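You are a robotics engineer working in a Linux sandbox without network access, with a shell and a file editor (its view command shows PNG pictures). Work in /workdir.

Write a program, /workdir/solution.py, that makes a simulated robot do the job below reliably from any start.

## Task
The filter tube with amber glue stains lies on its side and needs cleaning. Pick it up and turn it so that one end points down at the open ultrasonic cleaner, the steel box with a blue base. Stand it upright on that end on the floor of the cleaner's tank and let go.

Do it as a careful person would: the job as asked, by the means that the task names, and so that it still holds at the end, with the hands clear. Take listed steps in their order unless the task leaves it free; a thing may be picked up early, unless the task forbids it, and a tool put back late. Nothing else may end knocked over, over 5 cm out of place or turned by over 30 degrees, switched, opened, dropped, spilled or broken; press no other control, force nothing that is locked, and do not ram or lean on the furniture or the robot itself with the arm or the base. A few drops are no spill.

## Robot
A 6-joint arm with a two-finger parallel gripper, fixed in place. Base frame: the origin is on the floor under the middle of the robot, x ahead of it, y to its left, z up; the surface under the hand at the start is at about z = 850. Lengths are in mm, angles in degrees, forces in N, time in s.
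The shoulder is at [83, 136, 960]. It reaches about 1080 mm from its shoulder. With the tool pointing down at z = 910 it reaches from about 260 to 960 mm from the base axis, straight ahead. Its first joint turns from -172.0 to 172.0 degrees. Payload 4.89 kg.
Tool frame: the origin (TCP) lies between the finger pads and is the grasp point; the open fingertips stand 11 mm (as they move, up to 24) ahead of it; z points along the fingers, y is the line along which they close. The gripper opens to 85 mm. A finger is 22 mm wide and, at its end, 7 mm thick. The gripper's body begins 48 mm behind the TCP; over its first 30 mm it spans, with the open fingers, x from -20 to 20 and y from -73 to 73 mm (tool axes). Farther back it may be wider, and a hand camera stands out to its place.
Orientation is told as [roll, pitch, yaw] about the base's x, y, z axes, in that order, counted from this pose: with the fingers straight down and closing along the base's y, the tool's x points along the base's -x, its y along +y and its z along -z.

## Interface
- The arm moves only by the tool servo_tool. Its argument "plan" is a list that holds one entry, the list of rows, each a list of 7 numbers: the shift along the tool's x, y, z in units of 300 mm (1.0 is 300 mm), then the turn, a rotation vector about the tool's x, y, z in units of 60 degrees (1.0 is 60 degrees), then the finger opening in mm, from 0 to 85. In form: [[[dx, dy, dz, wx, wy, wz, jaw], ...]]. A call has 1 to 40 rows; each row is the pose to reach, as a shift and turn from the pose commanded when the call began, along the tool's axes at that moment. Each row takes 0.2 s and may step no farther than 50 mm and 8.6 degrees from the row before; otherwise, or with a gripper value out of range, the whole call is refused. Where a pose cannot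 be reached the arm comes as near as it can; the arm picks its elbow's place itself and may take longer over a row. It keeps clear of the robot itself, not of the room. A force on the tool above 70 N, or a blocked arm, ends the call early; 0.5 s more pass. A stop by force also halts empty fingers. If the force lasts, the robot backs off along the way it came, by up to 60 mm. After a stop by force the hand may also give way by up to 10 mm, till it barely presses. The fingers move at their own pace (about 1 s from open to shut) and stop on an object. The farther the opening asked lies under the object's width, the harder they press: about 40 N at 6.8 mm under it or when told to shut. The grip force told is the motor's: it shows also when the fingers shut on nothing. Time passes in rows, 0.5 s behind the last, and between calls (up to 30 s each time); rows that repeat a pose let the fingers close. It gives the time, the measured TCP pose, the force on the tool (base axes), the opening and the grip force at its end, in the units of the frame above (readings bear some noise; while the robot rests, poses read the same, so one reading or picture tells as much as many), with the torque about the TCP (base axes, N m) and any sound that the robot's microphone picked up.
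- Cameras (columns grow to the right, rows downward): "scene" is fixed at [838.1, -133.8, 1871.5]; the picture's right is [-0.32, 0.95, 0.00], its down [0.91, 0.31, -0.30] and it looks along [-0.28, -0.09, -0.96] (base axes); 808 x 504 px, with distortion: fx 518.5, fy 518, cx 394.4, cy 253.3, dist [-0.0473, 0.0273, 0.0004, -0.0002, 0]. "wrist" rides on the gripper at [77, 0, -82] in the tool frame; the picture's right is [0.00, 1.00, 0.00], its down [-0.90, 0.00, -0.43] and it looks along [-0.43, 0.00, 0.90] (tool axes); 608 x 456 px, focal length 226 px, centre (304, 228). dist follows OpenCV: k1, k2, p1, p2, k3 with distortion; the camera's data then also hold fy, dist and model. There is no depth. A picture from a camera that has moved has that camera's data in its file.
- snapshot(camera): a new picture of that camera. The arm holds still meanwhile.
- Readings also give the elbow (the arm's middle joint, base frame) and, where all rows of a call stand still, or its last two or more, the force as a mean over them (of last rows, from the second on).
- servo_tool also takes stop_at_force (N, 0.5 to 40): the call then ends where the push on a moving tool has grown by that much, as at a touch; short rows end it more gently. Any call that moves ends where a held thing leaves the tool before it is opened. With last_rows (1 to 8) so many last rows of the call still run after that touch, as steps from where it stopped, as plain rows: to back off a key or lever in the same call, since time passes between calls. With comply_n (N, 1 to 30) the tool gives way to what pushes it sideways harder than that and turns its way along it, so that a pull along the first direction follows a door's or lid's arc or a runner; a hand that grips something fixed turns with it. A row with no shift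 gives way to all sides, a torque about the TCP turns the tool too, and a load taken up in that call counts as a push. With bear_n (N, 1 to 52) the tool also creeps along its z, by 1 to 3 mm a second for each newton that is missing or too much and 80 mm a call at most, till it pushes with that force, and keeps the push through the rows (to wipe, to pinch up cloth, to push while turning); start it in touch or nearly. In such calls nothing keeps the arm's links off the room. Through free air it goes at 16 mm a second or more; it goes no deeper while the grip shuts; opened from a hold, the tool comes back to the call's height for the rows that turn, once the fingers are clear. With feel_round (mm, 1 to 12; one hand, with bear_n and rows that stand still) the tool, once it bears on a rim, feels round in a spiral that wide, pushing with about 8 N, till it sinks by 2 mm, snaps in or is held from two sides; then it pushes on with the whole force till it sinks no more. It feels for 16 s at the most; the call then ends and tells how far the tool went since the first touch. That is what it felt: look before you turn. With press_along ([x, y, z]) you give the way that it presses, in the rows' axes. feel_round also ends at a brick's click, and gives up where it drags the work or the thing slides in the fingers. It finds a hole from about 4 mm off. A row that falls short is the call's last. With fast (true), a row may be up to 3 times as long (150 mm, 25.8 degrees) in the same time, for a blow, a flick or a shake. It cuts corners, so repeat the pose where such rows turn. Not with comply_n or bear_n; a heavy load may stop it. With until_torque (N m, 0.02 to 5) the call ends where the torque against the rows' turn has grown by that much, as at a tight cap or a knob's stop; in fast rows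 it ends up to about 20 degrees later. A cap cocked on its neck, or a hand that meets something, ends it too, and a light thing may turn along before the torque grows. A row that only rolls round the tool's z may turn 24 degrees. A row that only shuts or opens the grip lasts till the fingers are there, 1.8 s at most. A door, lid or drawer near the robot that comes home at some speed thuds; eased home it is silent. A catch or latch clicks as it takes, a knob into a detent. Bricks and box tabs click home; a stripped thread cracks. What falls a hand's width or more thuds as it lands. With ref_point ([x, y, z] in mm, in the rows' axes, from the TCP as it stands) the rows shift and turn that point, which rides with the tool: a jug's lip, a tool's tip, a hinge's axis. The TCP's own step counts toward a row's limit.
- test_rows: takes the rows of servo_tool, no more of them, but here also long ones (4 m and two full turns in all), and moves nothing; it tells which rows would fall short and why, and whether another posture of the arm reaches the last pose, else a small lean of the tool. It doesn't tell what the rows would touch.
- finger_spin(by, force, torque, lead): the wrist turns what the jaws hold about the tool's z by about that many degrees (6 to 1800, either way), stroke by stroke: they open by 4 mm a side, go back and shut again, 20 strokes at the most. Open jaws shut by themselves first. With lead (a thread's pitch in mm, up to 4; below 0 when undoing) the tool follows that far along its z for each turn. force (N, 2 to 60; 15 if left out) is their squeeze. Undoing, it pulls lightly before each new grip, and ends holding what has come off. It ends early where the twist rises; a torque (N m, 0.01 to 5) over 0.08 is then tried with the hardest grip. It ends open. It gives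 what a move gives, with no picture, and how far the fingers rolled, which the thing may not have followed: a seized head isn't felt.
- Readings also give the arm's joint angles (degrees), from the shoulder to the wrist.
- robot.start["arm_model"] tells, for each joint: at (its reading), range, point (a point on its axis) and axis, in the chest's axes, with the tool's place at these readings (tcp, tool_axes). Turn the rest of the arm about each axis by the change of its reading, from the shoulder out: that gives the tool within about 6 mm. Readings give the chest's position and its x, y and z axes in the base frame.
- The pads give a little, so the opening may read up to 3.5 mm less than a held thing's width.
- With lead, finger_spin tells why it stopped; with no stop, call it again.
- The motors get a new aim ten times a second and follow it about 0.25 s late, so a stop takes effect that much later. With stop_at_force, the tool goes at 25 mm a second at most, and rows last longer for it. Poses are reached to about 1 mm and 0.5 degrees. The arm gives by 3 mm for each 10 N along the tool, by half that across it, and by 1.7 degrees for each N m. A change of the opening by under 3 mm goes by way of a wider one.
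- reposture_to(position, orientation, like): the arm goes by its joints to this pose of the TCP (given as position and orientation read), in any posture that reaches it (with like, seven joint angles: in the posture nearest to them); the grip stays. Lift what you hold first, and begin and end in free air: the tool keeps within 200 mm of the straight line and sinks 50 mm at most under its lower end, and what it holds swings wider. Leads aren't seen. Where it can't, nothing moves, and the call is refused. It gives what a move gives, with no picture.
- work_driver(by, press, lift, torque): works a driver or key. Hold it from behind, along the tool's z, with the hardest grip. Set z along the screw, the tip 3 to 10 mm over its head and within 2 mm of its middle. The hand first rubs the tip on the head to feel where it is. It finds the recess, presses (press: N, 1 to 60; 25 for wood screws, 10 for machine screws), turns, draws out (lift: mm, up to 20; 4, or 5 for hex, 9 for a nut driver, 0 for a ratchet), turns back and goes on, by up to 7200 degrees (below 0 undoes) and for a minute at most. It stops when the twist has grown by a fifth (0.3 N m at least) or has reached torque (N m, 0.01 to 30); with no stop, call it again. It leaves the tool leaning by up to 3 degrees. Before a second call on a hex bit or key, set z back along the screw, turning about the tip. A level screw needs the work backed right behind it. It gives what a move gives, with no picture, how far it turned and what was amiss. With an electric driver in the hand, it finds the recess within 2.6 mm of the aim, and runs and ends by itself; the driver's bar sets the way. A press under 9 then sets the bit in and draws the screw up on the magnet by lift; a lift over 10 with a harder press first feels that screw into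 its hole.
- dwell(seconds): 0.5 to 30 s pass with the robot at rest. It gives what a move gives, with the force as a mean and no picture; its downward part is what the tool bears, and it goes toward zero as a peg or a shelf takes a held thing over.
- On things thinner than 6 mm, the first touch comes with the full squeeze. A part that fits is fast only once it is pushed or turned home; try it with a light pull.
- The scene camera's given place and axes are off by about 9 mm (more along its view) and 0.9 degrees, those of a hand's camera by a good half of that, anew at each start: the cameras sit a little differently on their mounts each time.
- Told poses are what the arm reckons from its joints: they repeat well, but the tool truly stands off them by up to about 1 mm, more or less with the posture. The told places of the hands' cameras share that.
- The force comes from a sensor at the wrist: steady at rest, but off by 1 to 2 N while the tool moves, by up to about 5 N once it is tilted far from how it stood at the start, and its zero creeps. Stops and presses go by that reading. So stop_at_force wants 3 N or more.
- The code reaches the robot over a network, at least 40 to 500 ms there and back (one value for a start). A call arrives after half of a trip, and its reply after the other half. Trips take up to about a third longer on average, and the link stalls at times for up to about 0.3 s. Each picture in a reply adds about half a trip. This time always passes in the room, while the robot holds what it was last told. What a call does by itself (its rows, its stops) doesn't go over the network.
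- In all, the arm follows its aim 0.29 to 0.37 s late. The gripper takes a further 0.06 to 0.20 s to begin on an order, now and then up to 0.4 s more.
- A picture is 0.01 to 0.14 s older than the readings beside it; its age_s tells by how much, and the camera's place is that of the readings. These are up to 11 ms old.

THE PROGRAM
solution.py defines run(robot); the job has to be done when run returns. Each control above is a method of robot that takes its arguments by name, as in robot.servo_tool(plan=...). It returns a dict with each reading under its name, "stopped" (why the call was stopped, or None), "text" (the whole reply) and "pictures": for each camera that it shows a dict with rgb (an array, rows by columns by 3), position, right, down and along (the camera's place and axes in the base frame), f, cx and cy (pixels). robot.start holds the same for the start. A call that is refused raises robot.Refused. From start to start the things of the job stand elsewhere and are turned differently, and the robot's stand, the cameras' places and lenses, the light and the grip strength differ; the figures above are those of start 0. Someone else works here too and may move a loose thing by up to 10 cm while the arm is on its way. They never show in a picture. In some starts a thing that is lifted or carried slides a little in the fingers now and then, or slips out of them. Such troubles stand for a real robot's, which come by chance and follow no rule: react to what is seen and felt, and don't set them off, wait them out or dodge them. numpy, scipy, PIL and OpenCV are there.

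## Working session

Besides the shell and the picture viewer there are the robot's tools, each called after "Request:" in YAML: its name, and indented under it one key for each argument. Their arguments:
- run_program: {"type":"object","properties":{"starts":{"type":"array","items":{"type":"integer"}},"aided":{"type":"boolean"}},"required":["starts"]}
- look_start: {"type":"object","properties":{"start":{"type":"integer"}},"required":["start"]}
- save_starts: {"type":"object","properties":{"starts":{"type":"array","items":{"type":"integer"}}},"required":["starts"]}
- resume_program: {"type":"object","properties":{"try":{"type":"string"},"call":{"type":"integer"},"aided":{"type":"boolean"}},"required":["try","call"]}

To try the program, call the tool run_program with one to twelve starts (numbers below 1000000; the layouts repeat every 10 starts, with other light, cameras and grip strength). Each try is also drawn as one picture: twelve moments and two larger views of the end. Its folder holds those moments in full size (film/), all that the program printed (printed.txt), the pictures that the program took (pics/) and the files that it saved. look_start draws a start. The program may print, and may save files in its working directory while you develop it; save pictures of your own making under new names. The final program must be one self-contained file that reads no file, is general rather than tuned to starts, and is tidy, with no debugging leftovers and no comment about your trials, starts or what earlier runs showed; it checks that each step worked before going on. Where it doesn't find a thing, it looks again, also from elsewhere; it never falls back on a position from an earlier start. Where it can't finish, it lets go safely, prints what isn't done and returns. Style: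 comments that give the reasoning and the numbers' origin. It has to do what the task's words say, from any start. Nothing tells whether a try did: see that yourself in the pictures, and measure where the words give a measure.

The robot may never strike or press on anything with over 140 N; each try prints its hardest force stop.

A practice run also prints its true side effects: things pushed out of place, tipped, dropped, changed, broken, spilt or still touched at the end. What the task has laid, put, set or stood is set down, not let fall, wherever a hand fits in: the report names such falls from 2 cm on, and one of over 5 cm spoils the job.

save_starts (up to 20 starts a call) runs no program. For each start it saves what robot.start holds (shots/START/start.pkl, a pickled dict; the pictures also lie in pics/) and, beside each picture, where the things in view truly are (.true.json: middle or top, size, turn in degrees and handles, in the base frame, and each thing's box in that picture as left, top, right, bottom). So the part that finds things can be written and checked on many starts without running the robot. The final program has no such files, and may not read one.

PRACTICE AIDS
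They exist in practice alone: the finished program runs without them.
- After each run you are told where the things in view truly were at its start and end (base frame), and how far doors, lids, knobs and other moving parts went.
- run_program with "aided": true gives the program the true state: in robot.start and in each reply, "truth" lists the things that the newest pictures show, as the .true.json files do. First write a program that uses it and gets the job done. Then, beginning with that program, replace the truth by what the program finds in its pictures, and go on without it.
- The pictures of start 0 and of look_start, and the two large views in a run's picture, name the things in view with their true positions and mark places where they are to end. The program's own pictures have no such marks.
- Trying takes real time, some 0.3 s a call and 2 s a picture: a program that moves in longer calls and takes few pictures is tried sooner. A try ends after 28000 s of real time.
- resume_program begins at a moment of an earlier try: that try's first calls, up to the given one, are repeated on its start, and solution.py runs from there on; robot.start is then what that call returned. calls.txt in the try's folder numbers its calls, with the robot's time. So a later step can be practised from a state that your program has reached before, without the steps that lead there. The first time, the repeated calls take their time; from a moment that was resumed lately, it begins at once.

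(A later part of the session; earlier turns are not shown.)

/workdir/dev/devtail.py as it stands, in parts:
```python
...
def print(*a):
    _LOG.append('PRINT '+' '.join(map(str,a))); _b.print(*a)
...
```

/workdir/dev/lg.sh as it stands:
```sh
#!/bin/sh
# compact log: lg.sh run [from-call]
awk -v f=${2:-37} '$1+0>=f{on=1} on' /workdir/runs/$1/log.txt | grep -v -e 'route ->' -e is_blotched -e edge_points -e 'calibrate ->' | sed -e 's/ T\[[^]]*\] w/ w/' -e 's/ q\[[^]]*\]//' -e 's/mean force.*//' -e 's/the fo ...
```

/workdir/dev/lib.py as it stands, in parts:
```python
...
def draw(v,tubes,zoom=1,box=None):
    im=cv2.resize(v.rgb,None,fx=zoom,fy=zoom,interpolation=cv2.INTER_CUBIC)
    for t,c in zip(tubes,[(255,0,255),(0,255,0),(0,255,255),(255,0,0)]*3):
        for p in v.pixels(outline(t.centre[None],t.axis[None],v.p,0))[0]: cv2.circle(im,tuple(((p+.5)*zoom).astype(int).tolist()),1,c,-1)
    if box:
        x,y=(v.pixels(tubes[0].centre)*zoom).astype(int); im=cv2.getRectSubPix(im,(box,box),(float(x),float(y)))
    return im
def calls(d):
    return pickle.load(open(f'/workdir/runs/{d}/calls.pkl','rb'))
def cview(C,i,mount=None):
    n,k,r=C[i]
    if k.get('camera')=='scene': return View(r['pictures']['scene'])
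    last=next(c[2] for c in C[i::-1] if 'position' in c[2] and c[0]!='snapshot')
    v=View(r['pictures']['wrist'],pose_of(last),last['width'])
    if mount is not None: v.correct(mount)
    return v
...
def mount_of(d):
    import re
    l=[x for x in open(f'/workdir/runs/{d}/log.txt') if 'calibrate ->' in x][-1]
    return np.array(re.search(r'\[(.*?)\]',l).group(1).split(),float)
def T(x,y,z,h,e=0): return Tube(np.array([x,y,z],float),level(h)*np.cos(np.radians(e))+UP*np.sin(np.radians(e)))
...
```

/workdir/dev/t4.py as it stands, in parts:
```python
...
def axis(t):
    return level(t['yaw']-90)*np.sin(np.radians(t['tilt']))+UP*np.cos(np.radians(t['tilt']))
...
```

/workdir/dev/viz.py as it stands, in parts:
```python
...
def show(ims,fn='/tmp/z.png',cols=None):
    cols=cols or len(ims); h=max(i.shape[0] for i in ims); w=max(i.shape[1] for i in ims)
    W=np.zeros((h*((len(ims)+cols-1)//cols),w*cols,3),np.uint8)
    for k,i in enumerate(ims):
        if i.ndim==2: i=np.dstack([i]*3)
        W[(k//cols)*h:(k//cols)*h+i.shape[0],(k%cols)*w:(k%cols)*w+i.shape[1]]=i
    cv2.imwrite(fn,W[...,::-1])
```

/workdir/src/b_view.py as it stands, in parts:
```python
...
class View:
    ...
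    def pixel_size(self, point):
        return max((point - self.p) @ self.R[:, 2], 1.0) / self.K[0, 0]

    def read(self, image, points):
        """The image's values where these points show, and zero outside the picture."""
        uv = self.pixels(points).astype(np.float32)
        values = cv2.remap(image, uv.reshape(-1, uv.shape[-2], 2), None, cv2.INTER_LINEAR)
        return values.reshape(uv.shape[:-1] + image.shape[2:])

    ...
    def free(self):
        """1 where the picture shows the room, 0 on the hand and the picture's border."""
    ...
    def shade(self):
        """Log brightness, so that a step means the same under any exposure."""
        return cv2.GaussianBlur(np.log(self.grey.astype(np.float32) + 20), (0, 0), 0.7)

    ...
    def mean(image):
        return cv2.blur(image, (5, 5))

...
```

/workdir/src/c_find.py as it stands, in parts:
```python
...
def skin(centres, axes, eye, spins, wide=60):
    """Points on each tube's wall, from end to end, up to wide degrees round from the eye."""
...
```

Request:
run_program:
  starts: [20,21,24,26]
  aided: true

```text
start 20: the program ran to its end; ended at 251 s after 132 calls; force stops 0; side effects: none; picture: runs/014_start20/film.png
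truly, at the start (base frame, mm): used filter screen middle [561.0, -506.0, 868.0], turned 45.0 degrees; cleaner lid middle [802.0, 36.0, 1132.0], turned to 105.0 degrees (shut 0.0, open 105.0); ultrasonic cleaner plug middle [727.0, 150.0, 950.0], turned 45.0 degrees; coil tester plug middle [493.0, -83.0, 950.0], turned 45.0 degrees; ultrasonic cleaner cord middle [734.0, 73.0, 865.0]; coil tester cord middle [529.0, -126.0, 865.0]; pulse counter plug middle [394.0, -182.0, 950.0], turned 45.0 degrees
truly, at the end (base frame, mm): used filter screen middle [861.0, -53.0, 1003.0], turned -32.0 degrees; cleaner lid middle [802.0, 36.0, 1132.0], turned to 105.0 degrees (shut 0.0, open 105.0); ultrasonic cleaner middle [851.0, -62.0, 947.0], turned 27.0 degrees; coil test key middle [686.0, -177.0, 900.0], slid to -0.0 (shut 0.0, open 2.0); cleaner timer dial middle [850.0, -174.0, 892.0], turned to 0.0 degrees (shut 0.0, open 180.0); coil tester middle [643.0, -191.0, 888.0], turned 45.0 degrees; coil tester plug middle [493.0, -83.0, 950.0], turned 45.0 degrees
truly, parts that move: cleaner lid turns from 0 (shut) to 105 (open) degrees: 105 at the start, 105 to 105 on the way, 105 at the end; encoder wheel crank turns from 0 (shut) to 360 (open) degrees: 0 at the start, 0 to 0 on the way, 0 at the end; coil test key slides from 0 (shut) to 2 (open) mm: -0 at the start, -0 to -0 on the way, -0 at the end; counter zero key slides from 0 (shut) to 2 (open) mm: -0 at the start, -0 to -0 on the way, -0 at the end; cleaner timer dial turns from 0 (shut) to 180 (open) degrees: 0 at the start, 0 to 0 on the way, 0 at the end; nozzle case lid turns from 0 (shut) to 170 (open) degrees: -0 at the start, -0 to -0 on the way, -0 at the end; needle case lid turns from 0 (shut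) to 170 (open) degrees: -0 at the start, -0 to -0 on the way, -0 at the end; nozzle case lid turns from 0 (shut) to 170 (open) degrees: -0 at the start, -0 to -0 on the way, -0 at the end
dev drop at 0.63
Setback: the tube slipped out of the fingers.
Setback: the tube's pose in the hand is not clear.
Setback: the tube slipped out of the fingers.
Done: the tube stands upright on the floor of the cleaner's tank.

start 21: the program ran to its end; ended at 1476 s after 709 calls; force stops 0; side effects: used screen was dropped, not set down; picture: runs/014_start21/film.png
truly, at the start (base frame, mm): used filter screen middle [526.0, -542.0, 868.0], turned 45.0 degrees; ultrasonic cleaner plug middle [691.0, 115.0, 950.0], turned 45.0 degrees; coil tester plug middle [458.0, -119.0, 950.0], turned 45.0 degrees; cleaner lid middle [889.0, -15.0, 1132.0], turned to 105.0 degrees (shut 0.0, open 105.0); cleaner timer dial middle [691.0, -102.0, 892.0], turned to 0.0 degrees (shut 0.0, open 180.0); ultrasonic cleaner middle [801.0, -83.0, 947.0], turned -52.0 degrees; ultrasonic cleaner cord middle [769.0, 60.0, 866.0]; coil tester cord middle [494.0, -161.0, 865.0]; coil test key middle [651.0, -212.0, 900.0], slid to -0.0 (shut 0.0, open 2.0); pulse counter plug middle [359.0, -218.0, 950.0], turned 45.0 degrees; coil tester middle [608.0, -226.0, 888.0], turned 45.0 degrees; cleaner start key middle [774.0, -187.0, 894.0], slid to -0.0 (shut 0.0, open 2.0)
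truly, at the end (base frame, mm): 
truly, parts that move: cleaner lid turns from 0 (shut) to 105 (open) degrees: 105 at the start, 105 to 105 on the way, 105 at the end; cleaner timer dial turns from 0 (shut) to 180 (open) degrees: 0 at the start, 0 to 0 on the way, 0 at the end; coil test key slides from 0 (shut) to 2 (open) mm: -0 at the start, -0 to -0 on the way, -0 at the end; cleaner start key slides from 0 (shut) to 2 (open) mm: -0 at the start, -0 to -0 on the way, -0 at the end; encoder wheel crank turns from 0 (shut) to 360 (open) degrees: 0 at the start, 0 to 0 on the way, 0 at the end; counter zero key slides from 0 (shut) to 2 (open) mm: -0 at the start, -0 to -0 on the way, -0 at the end; nozzle case lid turns from 0 (shut) to 170 (open) degrees: -0 at the start, -0 to -0 on the way, -0 at the end; needle case lid turns from 0 (shut) to 170 (open) degrees: -0 at the start, -0 to -0 on the way, -0 at the end
Setback: the tube is not where it was.
dev drop at 0.89
Setback: the tube slipped out of the fingers.
Setback: the tube was not found.
Setback: the tube was not found.
Setback: the tube was not found.
Setback: the tube was not found.
Setback: the tube was not found.
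Setback: the tube was not found.
Setback: the tube was not found.
Not done: the tube does not stand in the cleaner's tank.

start 24: the program ran to its end; ended at 1056 s after 544 calls; force stops 0; side effects: none; picture: runs/014_start24/film.png
truly, at the start (base frame, mm): used filter screen middle [491.0, -506.0, 868.0], turned 45.0 degrees; ultrasonic cleaner plug middle [656.0, 150.0, 950.0], turned 45.0 degrees; coil tester plug middle [423.0, -83.0, 950.0], turned 45.0 degrees; pulse counter plug middle [324.0, -182.0, 950.0], turned 45.0 degrees; coil tester cord middle [459.0, -126.0, 865.0]
truly, at the end (base frame, mm): used filter screen middle [527.0, 17.0, 865.0], turned 135.0 degrees
truly, parts that move: coil test key slides from 0 (shut) to 2 (open) mm: -0 at the start, -0 to -0 on the way, -0 at the end; encoder wheel crank turns from 0 (shut) to 360 (open) degrees: 0 at the start, 0 to 0 on the way, 0 at the end; cleaner lid turns from 0 (shut) to 105 (open) degrees: 105 at the start, 105 to 105 on the way, 105 at the end; cleaner timer dial turns from 0 (shut) to 180 (open) degrees: 0 at the start, 0 to 0 on the way, 0 at the end; cleaner start key slides from 0 (shut) to 2 (open) mm: -0 at the start, -0 to -0 on the way, -0 at the end; counter zero key slides from 0 (shut) to 2 (open) mm: -0 at the start, -0 to -0 on the way, -0 at the end; nozzle case lid turns from 0 (shut) to 170 (open) degrees: -0 at the start, -0 to -0 on the way, -0 at the end; needle case lid turns from 0 (shut) to 170 (open) degrees: -0 at the start, -0 to -0 on the way, -0 at the end
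dev drop at 0.52
Setback: the tube slipped out of the fingers.
Setback: the tube was not found.
Setback: the tube is not where it was.
Setback: the tube was not found.
Setback: the fingers can't get at the tube where it lies.
Setback: the tube was not found.
Setback: the tube was not found.
Setback: the tube was not found.
Setback: the tube was not found.
Not done: the tube does not stand in the cleaner's tank.

start 26: the program ran to its end; ended at 300 s after 164 calls; force stops 0; side effects: none; picture: runs/014_start26/film.png
truly, at the start (base frame, mm): used filter screen middle [805.0, 39.0, 868.0], turned 90.0 degrees; coil tester plug middle [458.0, 290.0, 950.0], turned 90.0 degrees; ultrasonic cleaner plug middle [458.0, 620.0, 950.0], turned 90.0 degrees; pulse counter plug middle [458.0, 150.0, 950.0], turned 90.0 degrees; coil tester cord middle [514.0, 285.0, 865.0]; cleaner timer dial middle [565.0, 625.0, 892.0], turned to 0.0 degrees (shut 0.0, open 180.0); coil test key middle [660.0, 360.0, 900.0], slid to -0.0 (shut 0.0, open 2.0); cleaner start key middle [648.0, 539.0, 894.0], slid to -0.0 (shut 0.0, open 2.0); coil tester middle [640.0, 320.0, 888.0], turned 90.0 degrees
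truly, at the end (base frame, mm): used filter screen middle [684.0, 653.0, 1003.0], turned 48.0 degrees; cleaner lid middle [765.0, 709.0, 1132.0], turned to 105.0 degrees (shut 0.0, open 105.0); ultrasonic cleaner middle [676.0, 643.0, 947.0], turned -53.0 degrees; coil test key middle [660.0, 360.0, 900.0], slid to -0.0 (shut 0.0, open 2.0); cleaner timer dial middle [565.0, 625.0, 892.0], turned to 0.0 degrees (shut 0.0, open 180.0); ultrasonic cleaner plug middle [458.0, 620.0, 950.0], turned 90.0 degrees; sponge middle [860.0, 480.0, 866.0]; ultrasonic cleaner cord middle [583.0, 692.0, 891.0]; coil tester middle [640.0, 320.0, 888.0], turned 90.0 degrees; air pump knob middle [1020.0, 665.0, 1042.0], slid to -0.0 (shut 0.0, open 60.0); parts brush middle [860.0, 650.0, 867.0], turned 82.0 degrees; filter housing cap middle [1020.0, 505.0, 965.0], turned 90.0 degrees; coil tester plug middle [458.0, 290.0, 950.0], turned 90.0 degrees; wire basket middle [850.0, 310.0, 897.0], turned 90.0 degrees; coil tester cord middle [514.0, 285.0, 865.0]
truly, parts that move: cleaner timer dial turns from 0 (shut) to 180 (open) degrees: 0 at the start, 0 to 0 on the way, 0 at the end; coil test key slides from 0 (shut) to 2 (open) mm: -0 at the start, -0 to -0 on the way, -0 at the end; cleaner start key slides from 0 (shut) to 2 (open) mm: -0 at the start, -0 to -0 on the way, -0 at the end; encoder wheel crank turns from 0 (shut) to 360 (open) degrees: 0 at the start, 0 to 0 on the way, 0 at the end; counter zero key slides from 0 (shut) to 2 (open) mm: -0 at the start, -0 to -0 on the way, -0 at the end; cleaner lid turns from 0 (shut) to 105 (open) degrees: 104.9 at the start, 104.9 to 105 on the way, 105 at the end; nozzle case lid turns from 0 (shut) to 170 (open) degrees: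 -0 at the start, -0 to -0 on the way, -0 at the end; needle case lid turns from 0 (shut) to 170 (open) degrees: -0 at the start, -0 to -0 on the way, -0 at the end
Setback: the tube is not where it was.
dev drop at 0.57
Setback: the tube slipped out of the fingers.
Setback: the tube is not where it was.
Done: the tube stands upright on the floor of the cleaner's tank.
```

```bash
cd /workdir && for r in 014_start21 014_start24; do echo == $r; grep -n -e 'DEV DROP' -e PRINT -e 'study ->' runs/$r/log.txt | cut -c1-130 | head -24; grep 'snap' runs/$r/log.txt | awk '{$1="";$2="";$3=""; print}' | uniq | head -12; done
```

```text
== 014_start21
78:  study -> T[ 526.9 -542.5  867.8] h-45.2 e0.0 [5.3s]
88:PRINT Setback: the tube is not where it was.
130:  study -> T[ 557.  -522.2  868.2] h8.9 e0.0 [3.9s]
154:DEV DROP at 0.89
158:PRINT Setback: the tube slipped out of the fingers.
203:  study -> None [3.6s]
244:  study -> None [4.5s]
277:  study -> None [4.1s]
318:  study -> None [5.0s]
340:PRINT Setback: the tube was not found.
384:  study -> None [3.6s]
423:  study -> None [5.1s]
456:  study -> None [4.7s]
497:  study -> None [4.3s]
519:PRINT Setback: the tube was not found.
563:  study -> None [4.2s]
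602:  study -> None [4.6s]
635:  study -> None [3.5s]
676:  study -> None [4.5s]
698:PRINT Setback: the tube was not found.
742:  study -> None [4.0s]
781:  study -> None [5.4s]
814:  study -> None [4.5s]
855:  study -> None [6.2s]
   ([526.0, -542.0, 868.0], 45.0, 90)
   ([557.0, -522.0, 869.0], -81.0, 90)
   ([557.0, -523.0, 868.0], -81.0, 90)
   ([557.0, -522.0, 1098.0], -81.0, 90)
   ([803.0, -55.0, 961.0], -2.0, 90)
  
== 014_start24
78:  study -> T[ 490.8 -507.3  867.8] h-45.6 e0.0 [5.3s]
103:DEV DROP at 0.52
107:PRINT Setback: the tube slipped out of the fingers.
145:  study -> None [3.3s]
182:  study -> None [4.7s]
217:  study -> None [3.6s]
249:PRINT Setback: the tube was not found.
289:  study -> None [5.2s]
329:  study -> T[ 826.6 -214.2  861.8] h56.7 e0.0 [5.7s]
339:PRINT Setback: the tube is not where it was.
380:  study -> None [5.1s]
420:  study -> None [4.5s]
453:  study -> None [3.8s]
485:PRINT Setback: the tube was not found.
522:  study -> None [5.1s]
562:  study -> T[ 935.  -290.1  853.6] h41.1 e-6.0 [6.1s]
565:PRINT Setback: the fingers can't get at the tube where it lies.
604:  study -> None [3.8s]
641:  study -> None [4.4s]
681:  study -> None [3.9s]
707:PRINT Setback: the tube was not found.
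747:  study -> None [6.0s]
786:  study -> None [4.5s]
819:  study -> None [4.3s]
   ([491.0, -506.0, 868.0], 45.0, 90)
   ([496.0, -502.0, 868.0], 39.0, 90)
   ([504.0, -498.0, 868.0], 45.0, 90)
   ([504.0, -497.0, 1098.0], 45.0, 90)
   ([527.0, 17.0, 865.0], 135.0, 90)
  
   ([527.0, 17.0, 865.0], 135.0, 90)
  
   ([527.0, 17.0, 865.0], 135.0, 90)
  
   ([527.0, 17.0, 865.0], 135.0, 90)
  
```

View /workdir/runs/014_start24/film.png

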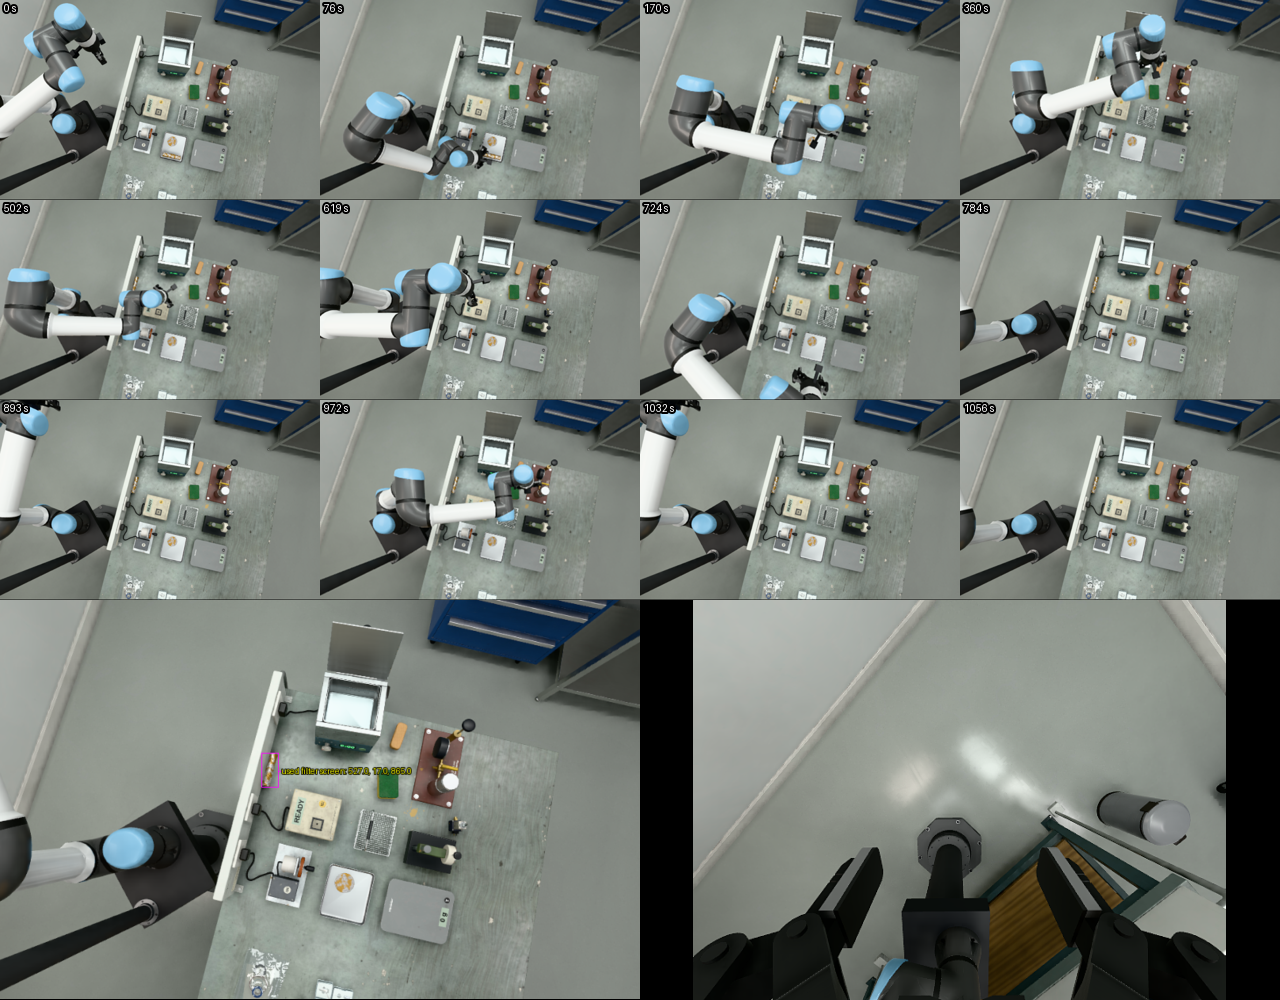

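```bash
cd /workdir && sed -n 154,245p runs/014_start21/log.txt | grep -v -e 'route ->' -e edge_points -e '^[0-9]* t[0-9]' | cut -c1-190; echo; sed -n 103,146p runs/014_start24/log.txt | grep -v -e 'route ->' -e edge_points -e '^[0-9]* t[0-9]' | cut -c1-190
```

```text
DEV DROP at 0.89
PRINT Setback: the tube slipped out of the fingers.
81 snap wrist ([803.0, -55.0, 961.0], -2.0, 90)
83 snap wrist ([803.0, -55.0, 961.0], -2.0, 90)
  fit_tube -> (T[ 782.7  -51.8 1003. ] h0.0 e90.0, 0.10) [0.1s]
  standing_tube -> None [0.1s]
84 snap scene 
  spot_tubes -> ((0.12, [1109.69 -378.19  864.5 ], 30), (0.11, [-1040.1  -374.9   864.5], 0), (0.09, [1201.64 -292.18  864.5 ], 140), (0.09, [ 258.32 -766.88  864.5 ], 50), (0.08, [ 556.63 -
86 snap wrist 
88 snap wrist 
90 snap wrist 
  spot_tubes -> ((0.44, [805.41 -56.29 960.5 ], 90), (0.18, [ 908.75 -352.72  960.5 ], 160), (0.13, [1001.34   -3.32  960.5 ], 70), (0.13, [941.88  31.4  960.5 ], 40), (0.13, [ 542.27 -219.3
92 snap wrist 
94 snap wrist 
96 snap wrist 
98 snap wrist 
100 snap wrist 
  guess_tubes -> (T[805.7 -13.5 970.6] h86.4 e2.9) [0.0s]
  fit_tube -> (T[805.4 -96.4 952.3] h123.7 e-5.9, 0.17) [0.3s]
  fit_tube -> (T[805.7 -96.7 951.8] h123.3 e-6.9, 0.18) [0.2s]
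  fit_tube -> (T[803.8 -25.  973.2] h87.2 e-0.2, 0.35) [0.2s]
  fit_tube -> (T[803.9 -25.  973.2] h87.3 e-0.1, 0.35) [0.2s]
  study -> None [3.6s]
102 snap wrist 
  spot_tubes -> ((0.49, [ 846.06 -115.17  864.5 ], 80), (0.34, [ 576.24 -456.82  864.5 ], 20), (0.19, [ 896.13 -381.65  864.5 ], 70), (0.19, [ 465.52 -406.57  864.5 ], 40)) [0.2s]
105 snap wrist 
107 snap wrist 
109 snap wrist 
  spot_tubes -> ((0.62, [808.56 -42.67 864.5 ], 90), (0.24, [ 803.56 -102.67  864.5 ], 90), (0.14, [ 639.56 -220.92  864.5 ], 80), (0.12, [811.06  19.83 864.5 ], 90), (0.11, [ 842.81 -262.98
112 snap wrist 
114 snap wrist 
116 snap wrist 
118 snap wrist 
120 snap wrist 
  guess_tubes -> (T[ 824.7 -137.9  999.4] h-45.3 e37.1, T[800.2 -63.7 970.4] h-92.8 e0.4) [0.0s]
  fit_tube -> (T[821.1 -49.8 874.8] h84.9 e-3.2, 0.23) [0.3s]
  fit_tube -> (T[821.2 -49.8 875.1] h84.7 e-3.3, 0.23) [0.2s]
  fit_tube -> (T[ 824.6 -108.5 1002.6] h-57.9 e37.7, 0.18) [0.2s]
  fit_tube -> (T[ 824.2 -107.2 1003.1] h-58.0 e36.6, 0.19) [0.2s]
  fit_tube -> (T[802.  -56.8 968.9] h-96.0 e-10.9, 0.34) [0.2s]
  fit_tube -> (T[802.  -56.7 968.9] h-95.9 e-11.0, 0.34) [0.2s]
  study -> None [4.5s]

DEV DROP at 0.52
PRINT Setback: the tube slipped out of the fingers.
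56 snap scene ([527.0, 17.0, 865.0], 135.0, 90)
  spot_tubes -> ((0.60, [515.24   9.97 864.5 ], 40), (0.45, [ 522.01 -435.7   864.5 ], 20), (0.22, [ 848.17 -366.12  864.5 ], 10), (0.13, [ 792.65 -223.96  864.5 ], 70), (0.11, [ 604.65 -179
58 snap wrist ([527.0, 17.0, 865.0], 135.0, 90)
60 snap wrist ([527.0, 17.0, 865.0], 135.0, 90)
62 snap wrist ([527.0, 17.0, 865.0], 135.0, 90)
  spot_tubes -> ((0.63, [532.23  18.55 864.5 ], 50), (0.18, [588.09  43.12 864.5 ], 10), (0.16, [482.52 -23.36 864.5 ], 30), (0.14, [ 625.95 -198.29  864.5 ], 60), (0.11, [625.24 174.97 864.
65 snap wrist ([527.0, 17.0, 865.0], 135.0, 90)
67 snap wrist ([527.0, 17.0, 865.0], 135.0, 90)
69 snap wrist ([527.0, 17.0, 865.0], 135.0, 90)
71 snap wrist ([527.0, 17.0, 865.0], 135.0, 90)
73 snap wrist ([527.0, 17.0, 865.0], 135.0, 90)
  guess_tubes -> (T[495.8   2.9 983. ] h46.5 e2.3) [0.0s]
  fit_tube -> (T[526.7  16.2 863.5] h44.6 e1.5, 0.21) [0.2s]
  fit_tube -> (T[526.7  16.2 863.4] h44.5 e1.7, 0.21) [0.2s]
  fit_tube -> (T[ 495.1  -12.7 1003.3] h45.6 e0.9, 0.24) [0.2s]
  fit_tube -> (T[ 493.8  -13.8 1003.6] h45.1 e0.1, 0.24) [0.2s]
  study -> None [3.3s]
```

```bash
cd /workdir/dev && cat > t27.py <<'E'
from lib import *
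ims=[]
for d,I,t in (('014_start21',(86,92,94,96,98,100,112,114),T(803,-55,961,88)),('014_start24',(58,65,71,73),T(527,17,865,45))):
    C=calls(d); m=mount_of(d)
    for i in I:
        v=cview(C,i,m); ims.append(draw(v,[t],1.5,330))
show(ims,cols=4)
E
python t27.py
```

```text
(no output)
```

View /tmp/z.png

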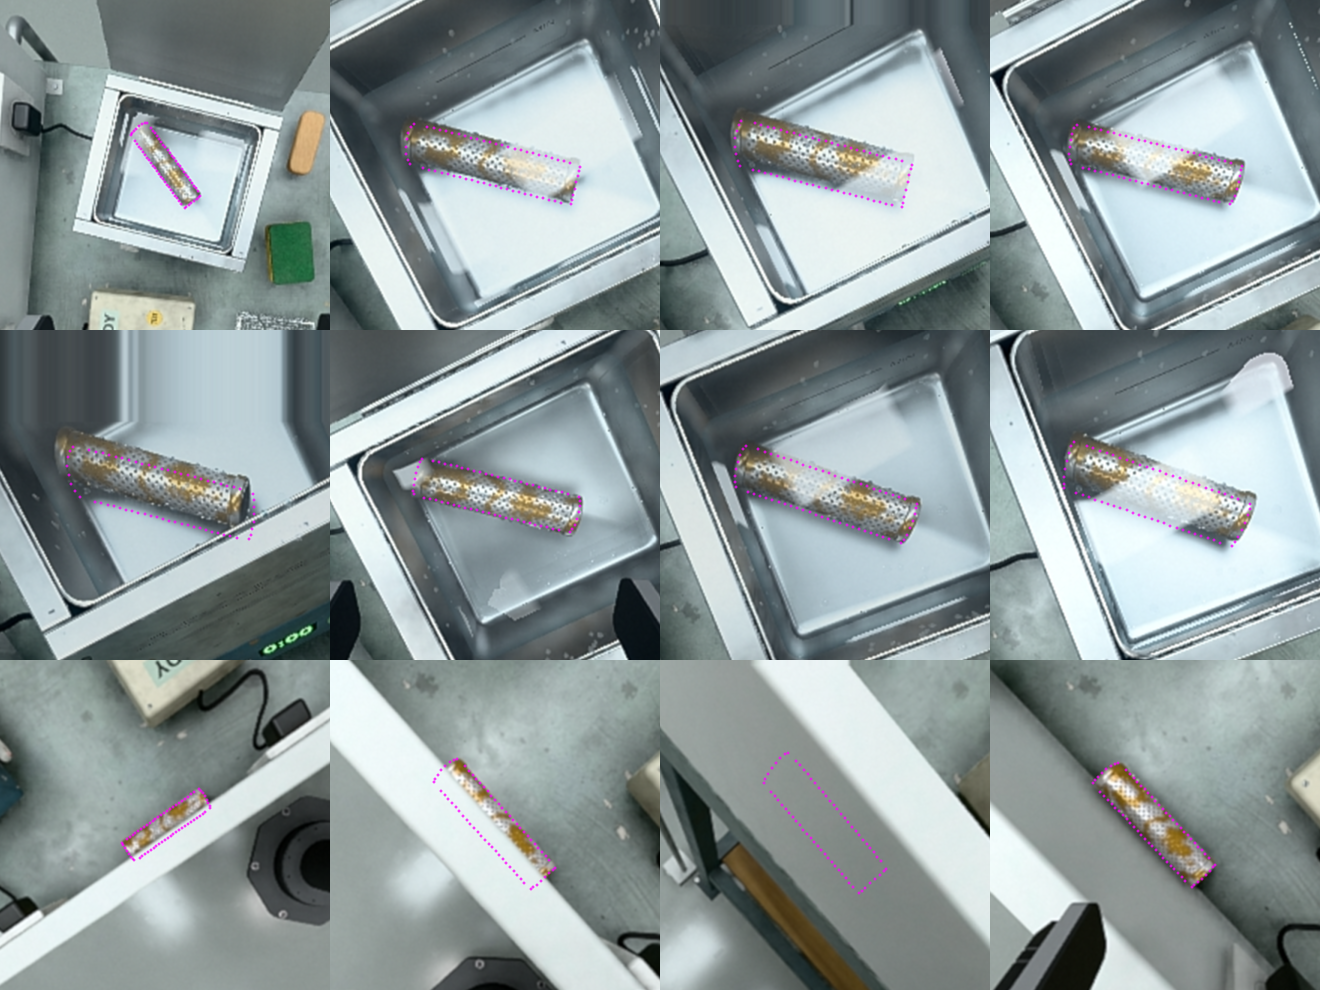

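```bash
cd /workdir && dev/lg.sh 014_start20 48 | grep -v -e 'place ->' -e 'fit_tube' -e guess_tubes -e refine -e spot_ | awk '!/snap/ || $0!=p {print} {if(/snap/){}}' | awk '/snap/{k=$4$5$6$7; if(k==last) next; last=k} {print}' | sed -n 1,75p | cut -c1-140; grep -l 'left the\|leaves the\|slipped' runs/*/log.txt runs/*/printed.txt 2>/dev/null | tr '\n' ' '
```

```text
48 t94.4 n7 [603.5, -524.9, 921.6] F[-1.0, 0.1, -1.2] w28.3 
49 t95.7 n3 [603.9, -524.3, 951.9] F[-0.8, 0.1, -1.3] w28.3 
50 snap wrist ([572.0, -493.0, 938.0], 45.0, 90)
  follow_slide -> (T[32.9  0.5 33.1] h-0.1 e28.3, 0.99)
DEV DROP at 0.63
51 t100.8 n18 [861.1, -223.5, 1223.7] F[2.0, -0.5, 0.0] w28.3 
52 t102.8 n3 [861.1, -223.7, 1223.6] F[2.0, -0.5, 0.5] w45.6 
53 t104.5 n2 [861.1, -223.7, 1223.6] F[2.1, -0.4, 0.5] w0.0 
PRINT Setback: the tube slipped out of the fingers.
54 t106.2 n2 [861.1, -223.7, 1223.6] F[2.1, -0.5, 0.5] w39.9 
55 t108.0 n2 [861.1, -223.7, 1223.6] F[2.2, -0.4, 0.3] w85.3 
56 snap scene ([975.0, -414.0, 864.0], -140.0, 90)
57 t113.7 n22 [870.0, -343.4, 1205.5] F[1.2, -0.1, 0.8] w85.3 
59 t115.3 n3 [829.1, -324.2, 1205.3] F[1.7, -1.0, 1.3] w85.3 
61 t117.0 n3 [889.2, -302.5, 1204.8] F[1.4, -0.6, 1.0] w85.3 
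63 t120.2 n7 [882.3, -319.6, 1012.4] F[1.2, -0.1, 0.8] w85.3 
65 t121.7 n3 [841.1, -302.0, 1012.2] F[1.7, -0.1, 0.7] w85.3 
67 t123.3 n3 [900.0, -278.0, 1012.1] F[0.9, -0.6, 0.9] w85.3 
69 t125.4 n6 [806.3, -384.2, 1012.3] F[1.2, -0.1, 0.6] w85.3 
71 t127.9 n8 [959.2, -255.4, 1012.5] F[0.8, -0.2, 0.9] w85.3 
  study -> T[ 975.3 -413.9  865.6] h-49.9 e0.0
  final_grasp -> (3.35, P[ 948.2 -381.8  878.6] h-46 l32 s1, T[28.7 -0.  33.3] h0.0 e32.0, 13.00, [-0. -0.  0.])
73 t133.8 n6 [948.5, -381.5, 958.2] F[1.9, -0.5, 1.2] w85.3 
74 t135.6 n2 [948.5, -381.4, 958.3] F[1.5, -0.4, 1.0] w40.7 
75 t138.1 n9 [948.6, -381.1, 918.4] F[1.4, -0.2, 1.7] w40.7 
77 t139.5 n2 [949.0, -382.2, 918.3] F[1.9, -0.4, 1.3] w40.7 
78 t141.8 n8 [948.8, -382.1, 894.8] F[1.8, -0.6, 1.7] w40.7 
79 t145.0 n12 [948.6, -381.6, 878.3] F[1.4, -0.5, 1.6] w40.7 
81 t147.0 n2 [948.7, -381.6, 878.4] F[1.3, -0.4, 1.5] w28.3 
82 snap wrist ([978.0, -412.0, 864.0], -136.0, 90)
83 t149.4 n7 [948.8, -382.1, 918.2] F[1.5, -0.4, 0.2] w28.3 
84 t151.9 n9 [948.5, -381.6, 1107.7] F[1.8, -0.8, 0.6] w28.8 
85 snap wrist ([963.0, -397.0, 1037.0], -147.0, 19)
  follow_slide -> (T[22.6  0.  33.1] h-1.1 e5.1, 0.35)
PRINT Setback: the tube's pose in the hand is not clear.
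  final_grasp -> (14.96, P[ 531.  -565.9  881.3] h134 l32 s1, T[28.7 -0.  33.3] h0.0 e32.0, 13.00, [-4.28 -4.2  -0.  ])
  lay_down -> P[ 529.7 -565.7  881.1] h134 l32 s1
86 t156.3 n31 [819.9, -487.8, 1096.7] F[-0.6, -1.9, 1.0] w0.0 heard: thud stopped in row 7: the held thing left the tool; the commanded pose
PRINT Setback: the tube slipped out of the fingers.
87 t158.2 n2 [822.2, -484.6, 1097.0] F[0.7, -0.2, 0.5] w39.9 
88 t159.4 n2 [822.3, -484.5, 1106.5] F[0.8, -0.2, 0.7] w39.9 
89 t161.3 n2 [822.2, -484.5, 1106.5] F[0.9, -0.6, 0.6] w85.3 
90 snap scene ([707.0, -490.0, 865.0], -47.0, 90)
91 t170.7 n40 [551.2, -500.6, 1219.3] F[0.7, 0.5, -0.1] w85.3 
93 t172.2 n3 [515.1, -472.8, 1218.8] F[1.0, 0.1, 0.2] w85.3 
95 t173.9 n4 [578.3, -465.5, 1219.1] F[0.4, 0.2, 0.1] w85.3 
97 t178.7 n13 [639.5, -421.7, 1012.3] F[1.3, -0.2, 0.9] w85.3 
99 t180.3 n3 [602.8, -395.4, 1012.1] F[1.6, -0.6, 0.7] w85.3 
101 t181.8 n3 [666.0, -384.7, 1012.0] F[0.8, 0.0, 0.9] w85.3 
103 t183.6 n4 [574.6, -345.0, 1011.8] F[1.5, 0.0, 1.0] w85.3 
105 t186.1 n8 [704.2, -497.8, 1011.9] F[1.4, 0.2, 0.5] w85.3 
  study -> T[ 706.1 -489.5  865.4] h43.2 e0.0
  final_grasp -> (7.95, P[ 739.6 -458.   878.7] h-137 l24 s1, T[36.6 -0.  30.8] h-0.0 e24.0, 13.00, [-0.  0.  0.])
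107 t199.4 n40 [741.5, -457.7, 1036.9] F[0.0, -0.1, 0.0] w85.3 
108 t201.1 n5 [741.7, -455.0, 958.7] F[-0.4, -0.2, 0.6] w85.3 
109 t202.8 n2 [741.7, -455.1, 958.8] F[-0.5, -0.2, 0.5] w39.9 
110 t205.4 n9 [742.1, -455.4, 918.9] F[-0.3, -0.1, 0.8] w39.9 
112 t206.8 n2 [743.1, -455.1, 918.9] F[-0.6, -0.1, 0.9] w39.9 
113 t209.1 n8 [742.8, -455.5, 895.9] F[-0.1, -0.1, 0.7] w39.9 
114 t212.2 n12 [743.1, -455.1, 879.2] F[-0.3, -0.1, 0.9] w39.9 
116 t214.0 n2 [743.1, -455.1, 879.4] F[-0.5, -0.1, 1.2] w28.8 
117 snap wrist ([706.0, -490.0, 864.0], -47.0, 90)
118 t216.4 n7 [743.1, -455.3, 918.4] F[-0.2, -0.2, -0.2] w28.8 
119 t218.7 n8 [742.7, -454.3, 1069.2] F[-0.2, 0.1, -0.1] w28.8 
120 snap wrist ([706.0, -489.0, 1054.0], -47.0, 90)
  follow_slide -> (T[39.6  0.7 33.1] h0.3 e23.8, 0.99)
121 t224.4 n21 [848.3, -58.9, 1176.7] F[2.9, 0.2, 0.9] w28.8 
122 snap wrist ([861.0, -53.0, 1126.0], -32.0, 0)
  follow_slide -> (T[40.4  1.3 34.5] h0.3 e23.1, 0.93)
  fit_cleaner -> (C[ 852.7  -62.9 1044. ] 26.1, 0.55)
123 t230.4 n23 [848.3, -58.9, 1063.9] F[3.2, -0.3, 0.9] w28.8 
124 t233.0 n15 [847.9, -59.0, 1054.2] F[3.4, 0.0, 1.6] w28.8 stopped in row 10: TOUCH
  feel_down -> True
125 t234.7 n2 [847.9, -59.0, 1054.2] F[3.1, -0.1, 1.1] w52.5 
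126 t237.5 n10 [848.1, -59.1, 1099.0] F[3.2, 0.3, 0.6] w52.5 
runs/006_start6/log.txt runs/011_start12/log.txt runs/014_start20/log.txt runs/014_start21/log.txt runs/014_start24/log.txt runs/014_start26/log.txt runs/006_start6/printed.txt runs/011_start12/printed.txt runs/014_start20/printed.txt runs/014_start21/printed.txt runs/014_start24/printed.txt runs/014_start26/printed.txt 
```

```bash
cd /workdir/dev && sed -n '289,330p;522,563p' ../runs/014_start24/log.txt | grep -e 'snap wrist' -e fit_tube -e is_blo | cut -c1-70 | tr '\n' ';' | cut -c1-1900; cat > t28.py <<'E'
from lib import *
import re
ims=[]
C=calls('014_start20'); m=mount_of('014_start20')
ims+= [cview(C,82,m).rgb,cview(C,85,m).rgb]
d='014_start24'; C=calls(d); m=mount_of(d); L=open(f'../runs/{d}/log.txt').read().split('\n')
for ln,t in ((329,T(826.6,-214.2,861.8,56.7)),(562,T(935,-290.1,853.6,41.1,-6))):
    I=[int(l.split()[0]) for l in L[:ln] if 'snap wrist' in l][-5:]
    ims.append(cv2.resize(draw(cview(C,I[0],m),[t],2,456),(608,456)))
show(ims,cols=2)
E
python t28.py
```

```text
144 snap wrist ([527.0, 17.0, 865.0], 135.0, 90);146 snap wrist ([527.0, 17.0, 865.0], 135.0, 90);148 snap wrist ([527.0, 17.0, 865.0], 135.0, 90);151 snap wrist ([527.0, 17.0, 865.0], 135.0, 90);153 snap wrist ([527.0, 17.0, 865.0], 135.0, 90);155 snap wrist ([527.0, 17.0, 865.0], 135.0, 90);157 snap wrist ([527.0, 17.0, 865.0], 135.0, 90);159 snap wrist ([527.0, 17.0, 865.0], 135.0, 90);  fit_tube -> (T[ 729.2 -253.8  873. ] h72.9 e-5.3, 0.14) [0.4s];  fit_tube -> (T[ 729.  -253.7  873.8] h73.2 e-5.7, 0.14) [0.3s];  fit_tube -> (T[ 828.1 -216.1  857.3] h57.1 e0.7, 0.48) [0.3s];  fit_tube -> (T[ 829.2 -215.7  856.1] h56.1 e-0.9, 0.50) [0.3s];  fit_tube -> (T[ 817.4 -226.9  837.6] h93.4 e41.7, 0.43) [0.3s];  fit_tube -> (T[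 817.3 -226.6  837.7] h93.3 e41.9, 0.44) [0.3s];  is_blotched -> True [0.0s];  fit_tube -> (T[ 826.6 -214.2  861.8] h56.7 e0.1, 0.47) [0.3s];254 snap wrist ([527.0, 17.0, 865.0], 135.0, 90);256 snap wrist ([527.0, 17.0, 865.0], 135.0, 90);258 snap wrist ([527.0, 17.0, 865.0], 135.0, 90);260 snap wrist ([527.0, 17.0, 865.0], 135.0, 90);262 snap wrist ([527.0, 17.0, 865.0], 135.0, 90);264 snap wrist ([527.0, 17.0, 865.0], 135.0, 90);266 snap wrist ([527.0, 17.0, 865.0], 135.0, 90);268 snap wrist ([527.0, 17.0, 865.0], 135.0, 90);  fit_tube -> (T[ 825.7 -221.1  855.7] h56.9 e-0.7, 0.33) [0.3s];  fit_tube -> (T[ 825.7 -221.2  855.6] h56.9 e-0.9, 0.33) [0.3s];  fit_tube -> (T[ 933.3 -288.1  857.3] h44.2 e-1.5, 0.50) [0.3s];  fit_tube -> (T[ 933.3 -287.9  857.6] h44.1 e-1.6, 0.50) [0.3s];  fit_tube -> (T[ 821.5 -227.5  855.9] h57.0 e0.0, 0.32) [0.3s];  fit_tube -> (T[ 820.9 -228.5  855.8] h56.9 e-0.5, 0.33) [0.3s];  fit_tube -> (T[ 870.  -178.7  851.6] h-151.2 e8.9, 0.18) [0.3s];  fit_tube -> (T[ 870.  -178.7  851.6] h-151.2 e9.0, 0.18) [0.3s];  is_blotched -> True [0.0s];  fit_tube -> (T[ 935.  -290.1  853.6] h41.1 e-6.0, 0.49) [0.3s];
```

View /tmp/z.png

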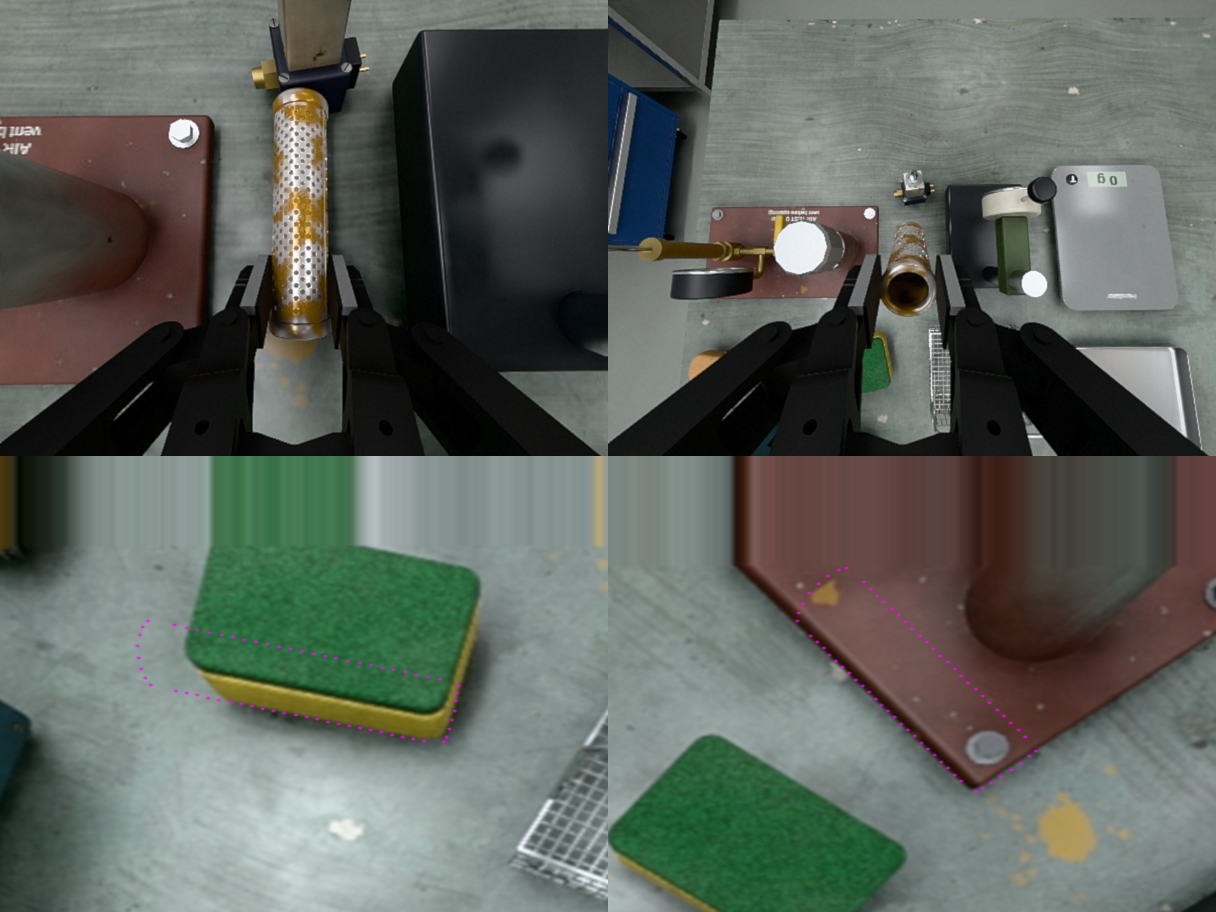

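```bash
cd /workdir/dev && cat > t29.py <<'E'
from lib import *
import re
def feats(v,t):
    P=skin(t.centre[None],t.axis[None],v.p,np.zeros(1))
    hp=np.abs(v.shade-cv2.blur(v.shade,(5,5))); 
    a,fr,h,sh=v.read(np.dstack([v.amber,v.free(),cv2.blur(hp,(5,5)),v.shade-np.median(v.shade[v.grey>50])]),P)[0].T
    ok=fr>.5
    return 'amb %.2f tex %s steel %s px%.2f'%(np.mean(a[ok]>.2),np.array([np.median(p[o]) if o.sum()>9 else -1 for p,o in zip(np.array_split(h,2),np.array_split(ok,2))]).round(3).tolist(),np.array([np.mean(p[o]) if o.sum()>9 else -1 for p,o in zip(np.array_split((a<.15)&(sh>-.1),2),np.array_split(ok,2))]).round(2).tolist(),v.pixel_size(t.centre))
for d in sorted(os.listdir('../runs')):
    if d<'009' or not os.path.exists(f'../runs/{d}/calls.pkl'): continue
    L=open(f'../runs/{d}/log.txt').read().split('\n')
    S=[(n,l) for n,l in enumerate(L) if 'study -> T' in l]
    if not S: continue
    C=calls(d); m=mount_of(d)
    for n,l in (S if d=='014_start24' else S[-1:]):
        x=[float(q) for q in re.findall(r'-?\d+\.\d*',l)[:5]]
        I=[int(k.split()[0]) for k in L[:n] if 'snap wrist' in k][-5:]
        sc=[k for k in L[:n] if 'fit_tube' in k][-1].split(',')[-1][:5]
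        print(d,sc,feats(cview(C,I[0],m),T(*x)))
d='014_start21'; C=calls(d); m=mount_of(d)
for i in (92,112): print('tank',feats(cview(C,i,m),T(803,-55,970,88)))
E
python t29.py
```

```text
009_start0  0.73 amb 0.44 tex [0.05000000074505806, 0.052000001072883606] steel [0.39, 0.46] px1.05
009_start1  0.76 amb 0.46 tex [0.061000000685453415, 0.061000000685453415] steel [0.43, 0.47] px1.08
009_start2  0.76 amb 0.41 tex [0.06599999964237213, 0.05999999865889549] steel [0.48, 0.53] px1.07
009_start4  0.76 amb 0.47 tex [0.07500000298023224, 0.07100000232458115] steel [0.44, 0.37] px1.09
010_start5  0.71 amb 0.43 tex [0.05700000002980232, 0.0560000017285347] steel [0.47, 0.42] px1.10
010_start7  0.75 amb 0.48 tex [0.06700000166893005, 0.06499999761581421] steel [0.46, 0.4] px1.11
010_start8  0.80 amb 0.48 tex [0.07500000298023224, 0.0820000022649765] steel [0.39, 0.39] px1.05
010_start9  0.68 amb 0.34 tex [0.04800000041723251, 0.04600000008940697] steel [0.51, 0.61] px1.09
011_start12  0.63 amb 0.43 tex [0.039000000804662704, 0.039000000804662704] steel [0.54, 0.44] px1.12
011_start22  0.65 amb 0.36 tex [0.041999999433755875, 0.04800000041723251] steel [0.65, 0.51] px1.03
011_start6  0.80 amb 0.47 tex [0.07699999958276749, 0.08500000089406967] steel [0.37, 0.41] px1.06
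012_start10  0.75 amb 0.45 tex [0.06300000101327896, 0.06300000101327896] steel [0.42, 0.49] px0.99
012_start11  0.79 amb 0.49 tex [0.07000000029802322, 0.07699999958276749] steel [0.39, 0.45] px1.04
012_start13  0.73 amb 0.45 tex [0.0560000017285347, 0.05900000035762787] steel [0.43, 0.5] px1.05
012_start32  0.70 amb 0.44 tex [0.0560000017285347, 0.05900000035762787] steel [0.46, 0.51] px1.01
013_start19  0.78 amb 0.46 tex [0.07199999690055847, 0.0729999989271164] steel [0.41, 0.46] px1.08
013_start42  0.57 amb 0.33 tex [0.03200000151991844, 0.035999998450279236] steel [0.64, 0.59] px1.08
014_start20  0.79 amb 0.49 tex [0.0560000017285347, 0.04399999976158142] steel [0.5, 0.34] px1.03
014_start21  0.71 amb 0.40 tex [0.06400000303983688, 0.06599999964237213] steel [0.51, 0.58] px1.04
014_start24  0.73 amb 0.46 tex [0.05299999937415123, 0.05299999937415123] steel [0.42, 0.47] px1.03
014_start24  0.47 amb 0.34 tex [0.024000000208616257, 0.019999999552965164] steel [0.0, 0.34] px1.02
014_start24  0.49 amb 0.13 tex [0.02800000086426735, 0.004999999888241291] steel [0.09, 0.0] px1.04
014_start26  0.81 amb 0.48 tex [0.07900000363588333, 0.06599999964237213] steel [0.06, 0.05] px0.94
tank amb 0.11 tex [0.01899999938905239, 0.05000000074505806] steel [0.88, 0.32] px1.01
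tank amb 0.15 tex [0.05400000140070915, 0.03200000151991844] steel [0.5, 0.55] px0.95
```

```bash
cd /workdir/dev && python - <<'E'
s=open('t29.py').read()
a=s.index('def feats'); b=s.index('for d in sorted')
s=s[:a]+'''def feats(v,t):
    P=skin(t.centre[None],t.axis[None],v.p,np.zeros(1))
    logs=np.log(cv2.GaussianBlur(v.rgb.astype(np.float32),(0,0),0.6)+20); logs-=logs.mean(2,keepdims=True); logs-=np.median(logs[v.grey>50][::7],axis=0)
    a,fr,c=v.read(np.dstack([v.amber,v.free(),np.ptp(logs,axis=2)]),P)[0].T.reshape(3,56,13)
    Q=[np.s_[i:i+28,j:j+6] for i in (0,28) for j in (0,7)]
    return 'amb %s grey %s'%(np.array([np.mean(a[q]>.2) for q in Q]),np.array([np.mean(c[q]<.2) for q in Q]))
'''+s[b:]
open('t29.py','w').write(s)
E
python t29.py
```

```text
009_start0  0.73 amb [0.36 0.65 0.49 0.28] grey [0.46 0.14 0.3  0.6 ]
009_start1  0.76 amb [0.36 0.65 0.51 0.33] grey [0.48 0.19 0.31 0.53]
009_start2  0.76 amb [0.37 0.49 0.32 0.47] grey [0.45 0.4  0.52 0.4 ]
009_start4  0.76 amb [0.33 0.46 0.7  0.42] grey [0.52 0.29 0.14 0.44]
010_start5  0.71 amb [0.29 0.43 0.68 0.35] grey [0.57 0.34 0.16 0.48]
010_start7  0.75 amb [0.3  0.54 0.71 0.38] grey [0.53 0.29 0.17 0.46]
010_start8  0.80 amb [0.4  0.71 0.51 0.34] grey [0.48 0.14 0.27 0.57]
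010_start9  0.68 amb [0.29 0.43 0.2  0.41] grey [0.49 0.37 0.62 0.44]
011_start12  0.63 amb [0.47 0.24 0.39 0.64] grey [0.39 0.63 0.4  0.21]
011_start22  0.65 amb [0.4  0.2  0.47 0.36] grey [0.39 0.67 0.39 0.48]
011_start6  0.80 amb [0.4  0.72 0.49 0.3 ] grey [0.46 0.11 0.3  0.54]
012_start10  0.75 amb [0.36 0.68 0.46 0.32] grey [0.48 0.14 0.3  0.55]
012_start11  0.79 amb [0.41 0.72 0.52 0.33] grey [0.43 0.14 0.29 0.54]
012_start13  0.73 amb [0.37 0.65 0.49 0.3 ] grey [0.47 0.18 0.32 0.56]
012_start32  0.70 amb [0.33 0.61 0.51 0.33] grey [0.5  0.18 0.27 0.54]
013_start19  0.78 amb [0.36 0.67 0.49 0.32] grey [0.51 0.17 0.29 0.52]
013_start42  0.57 amb [0.42 0.18 0.42 0.28] grey [0.36 0.67 0.33 0.52]
014_start20  0.79 amb [0.48 0.33 0.54 0.59] grey [0.39 0.53 0.32 0.25]
014_start21  0.71 amb [0.47 0.36 0.5  0.26] grey [0.37 0.43 0.39 0.62]
014_start24  0.73 amb [0.36 0.68 0.5  0.32] grey [0.48 0.18 0.3  0.58]
014_start24  0.47 amb [0.95 0.   0.5  0.  ] grey [0.01 0.   0.42 0.27]
014_start24  0.49 amb [0.3  0.   0.18 0.07] grey [0.07 0.12 0.   0.  ]
014_start26  0.81 amb [0.29 0.68 0.46 0.51] grey [0.46 0.17 0.32 0.43]
tank amb [0.02 0.02 0.11 0.3 ] grey [0.93 0.89 0.78 0.55]
tank amb [0.14 0.18 0.11 0.1 ] grey [0.73 0.71 0.79 0.82]
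```

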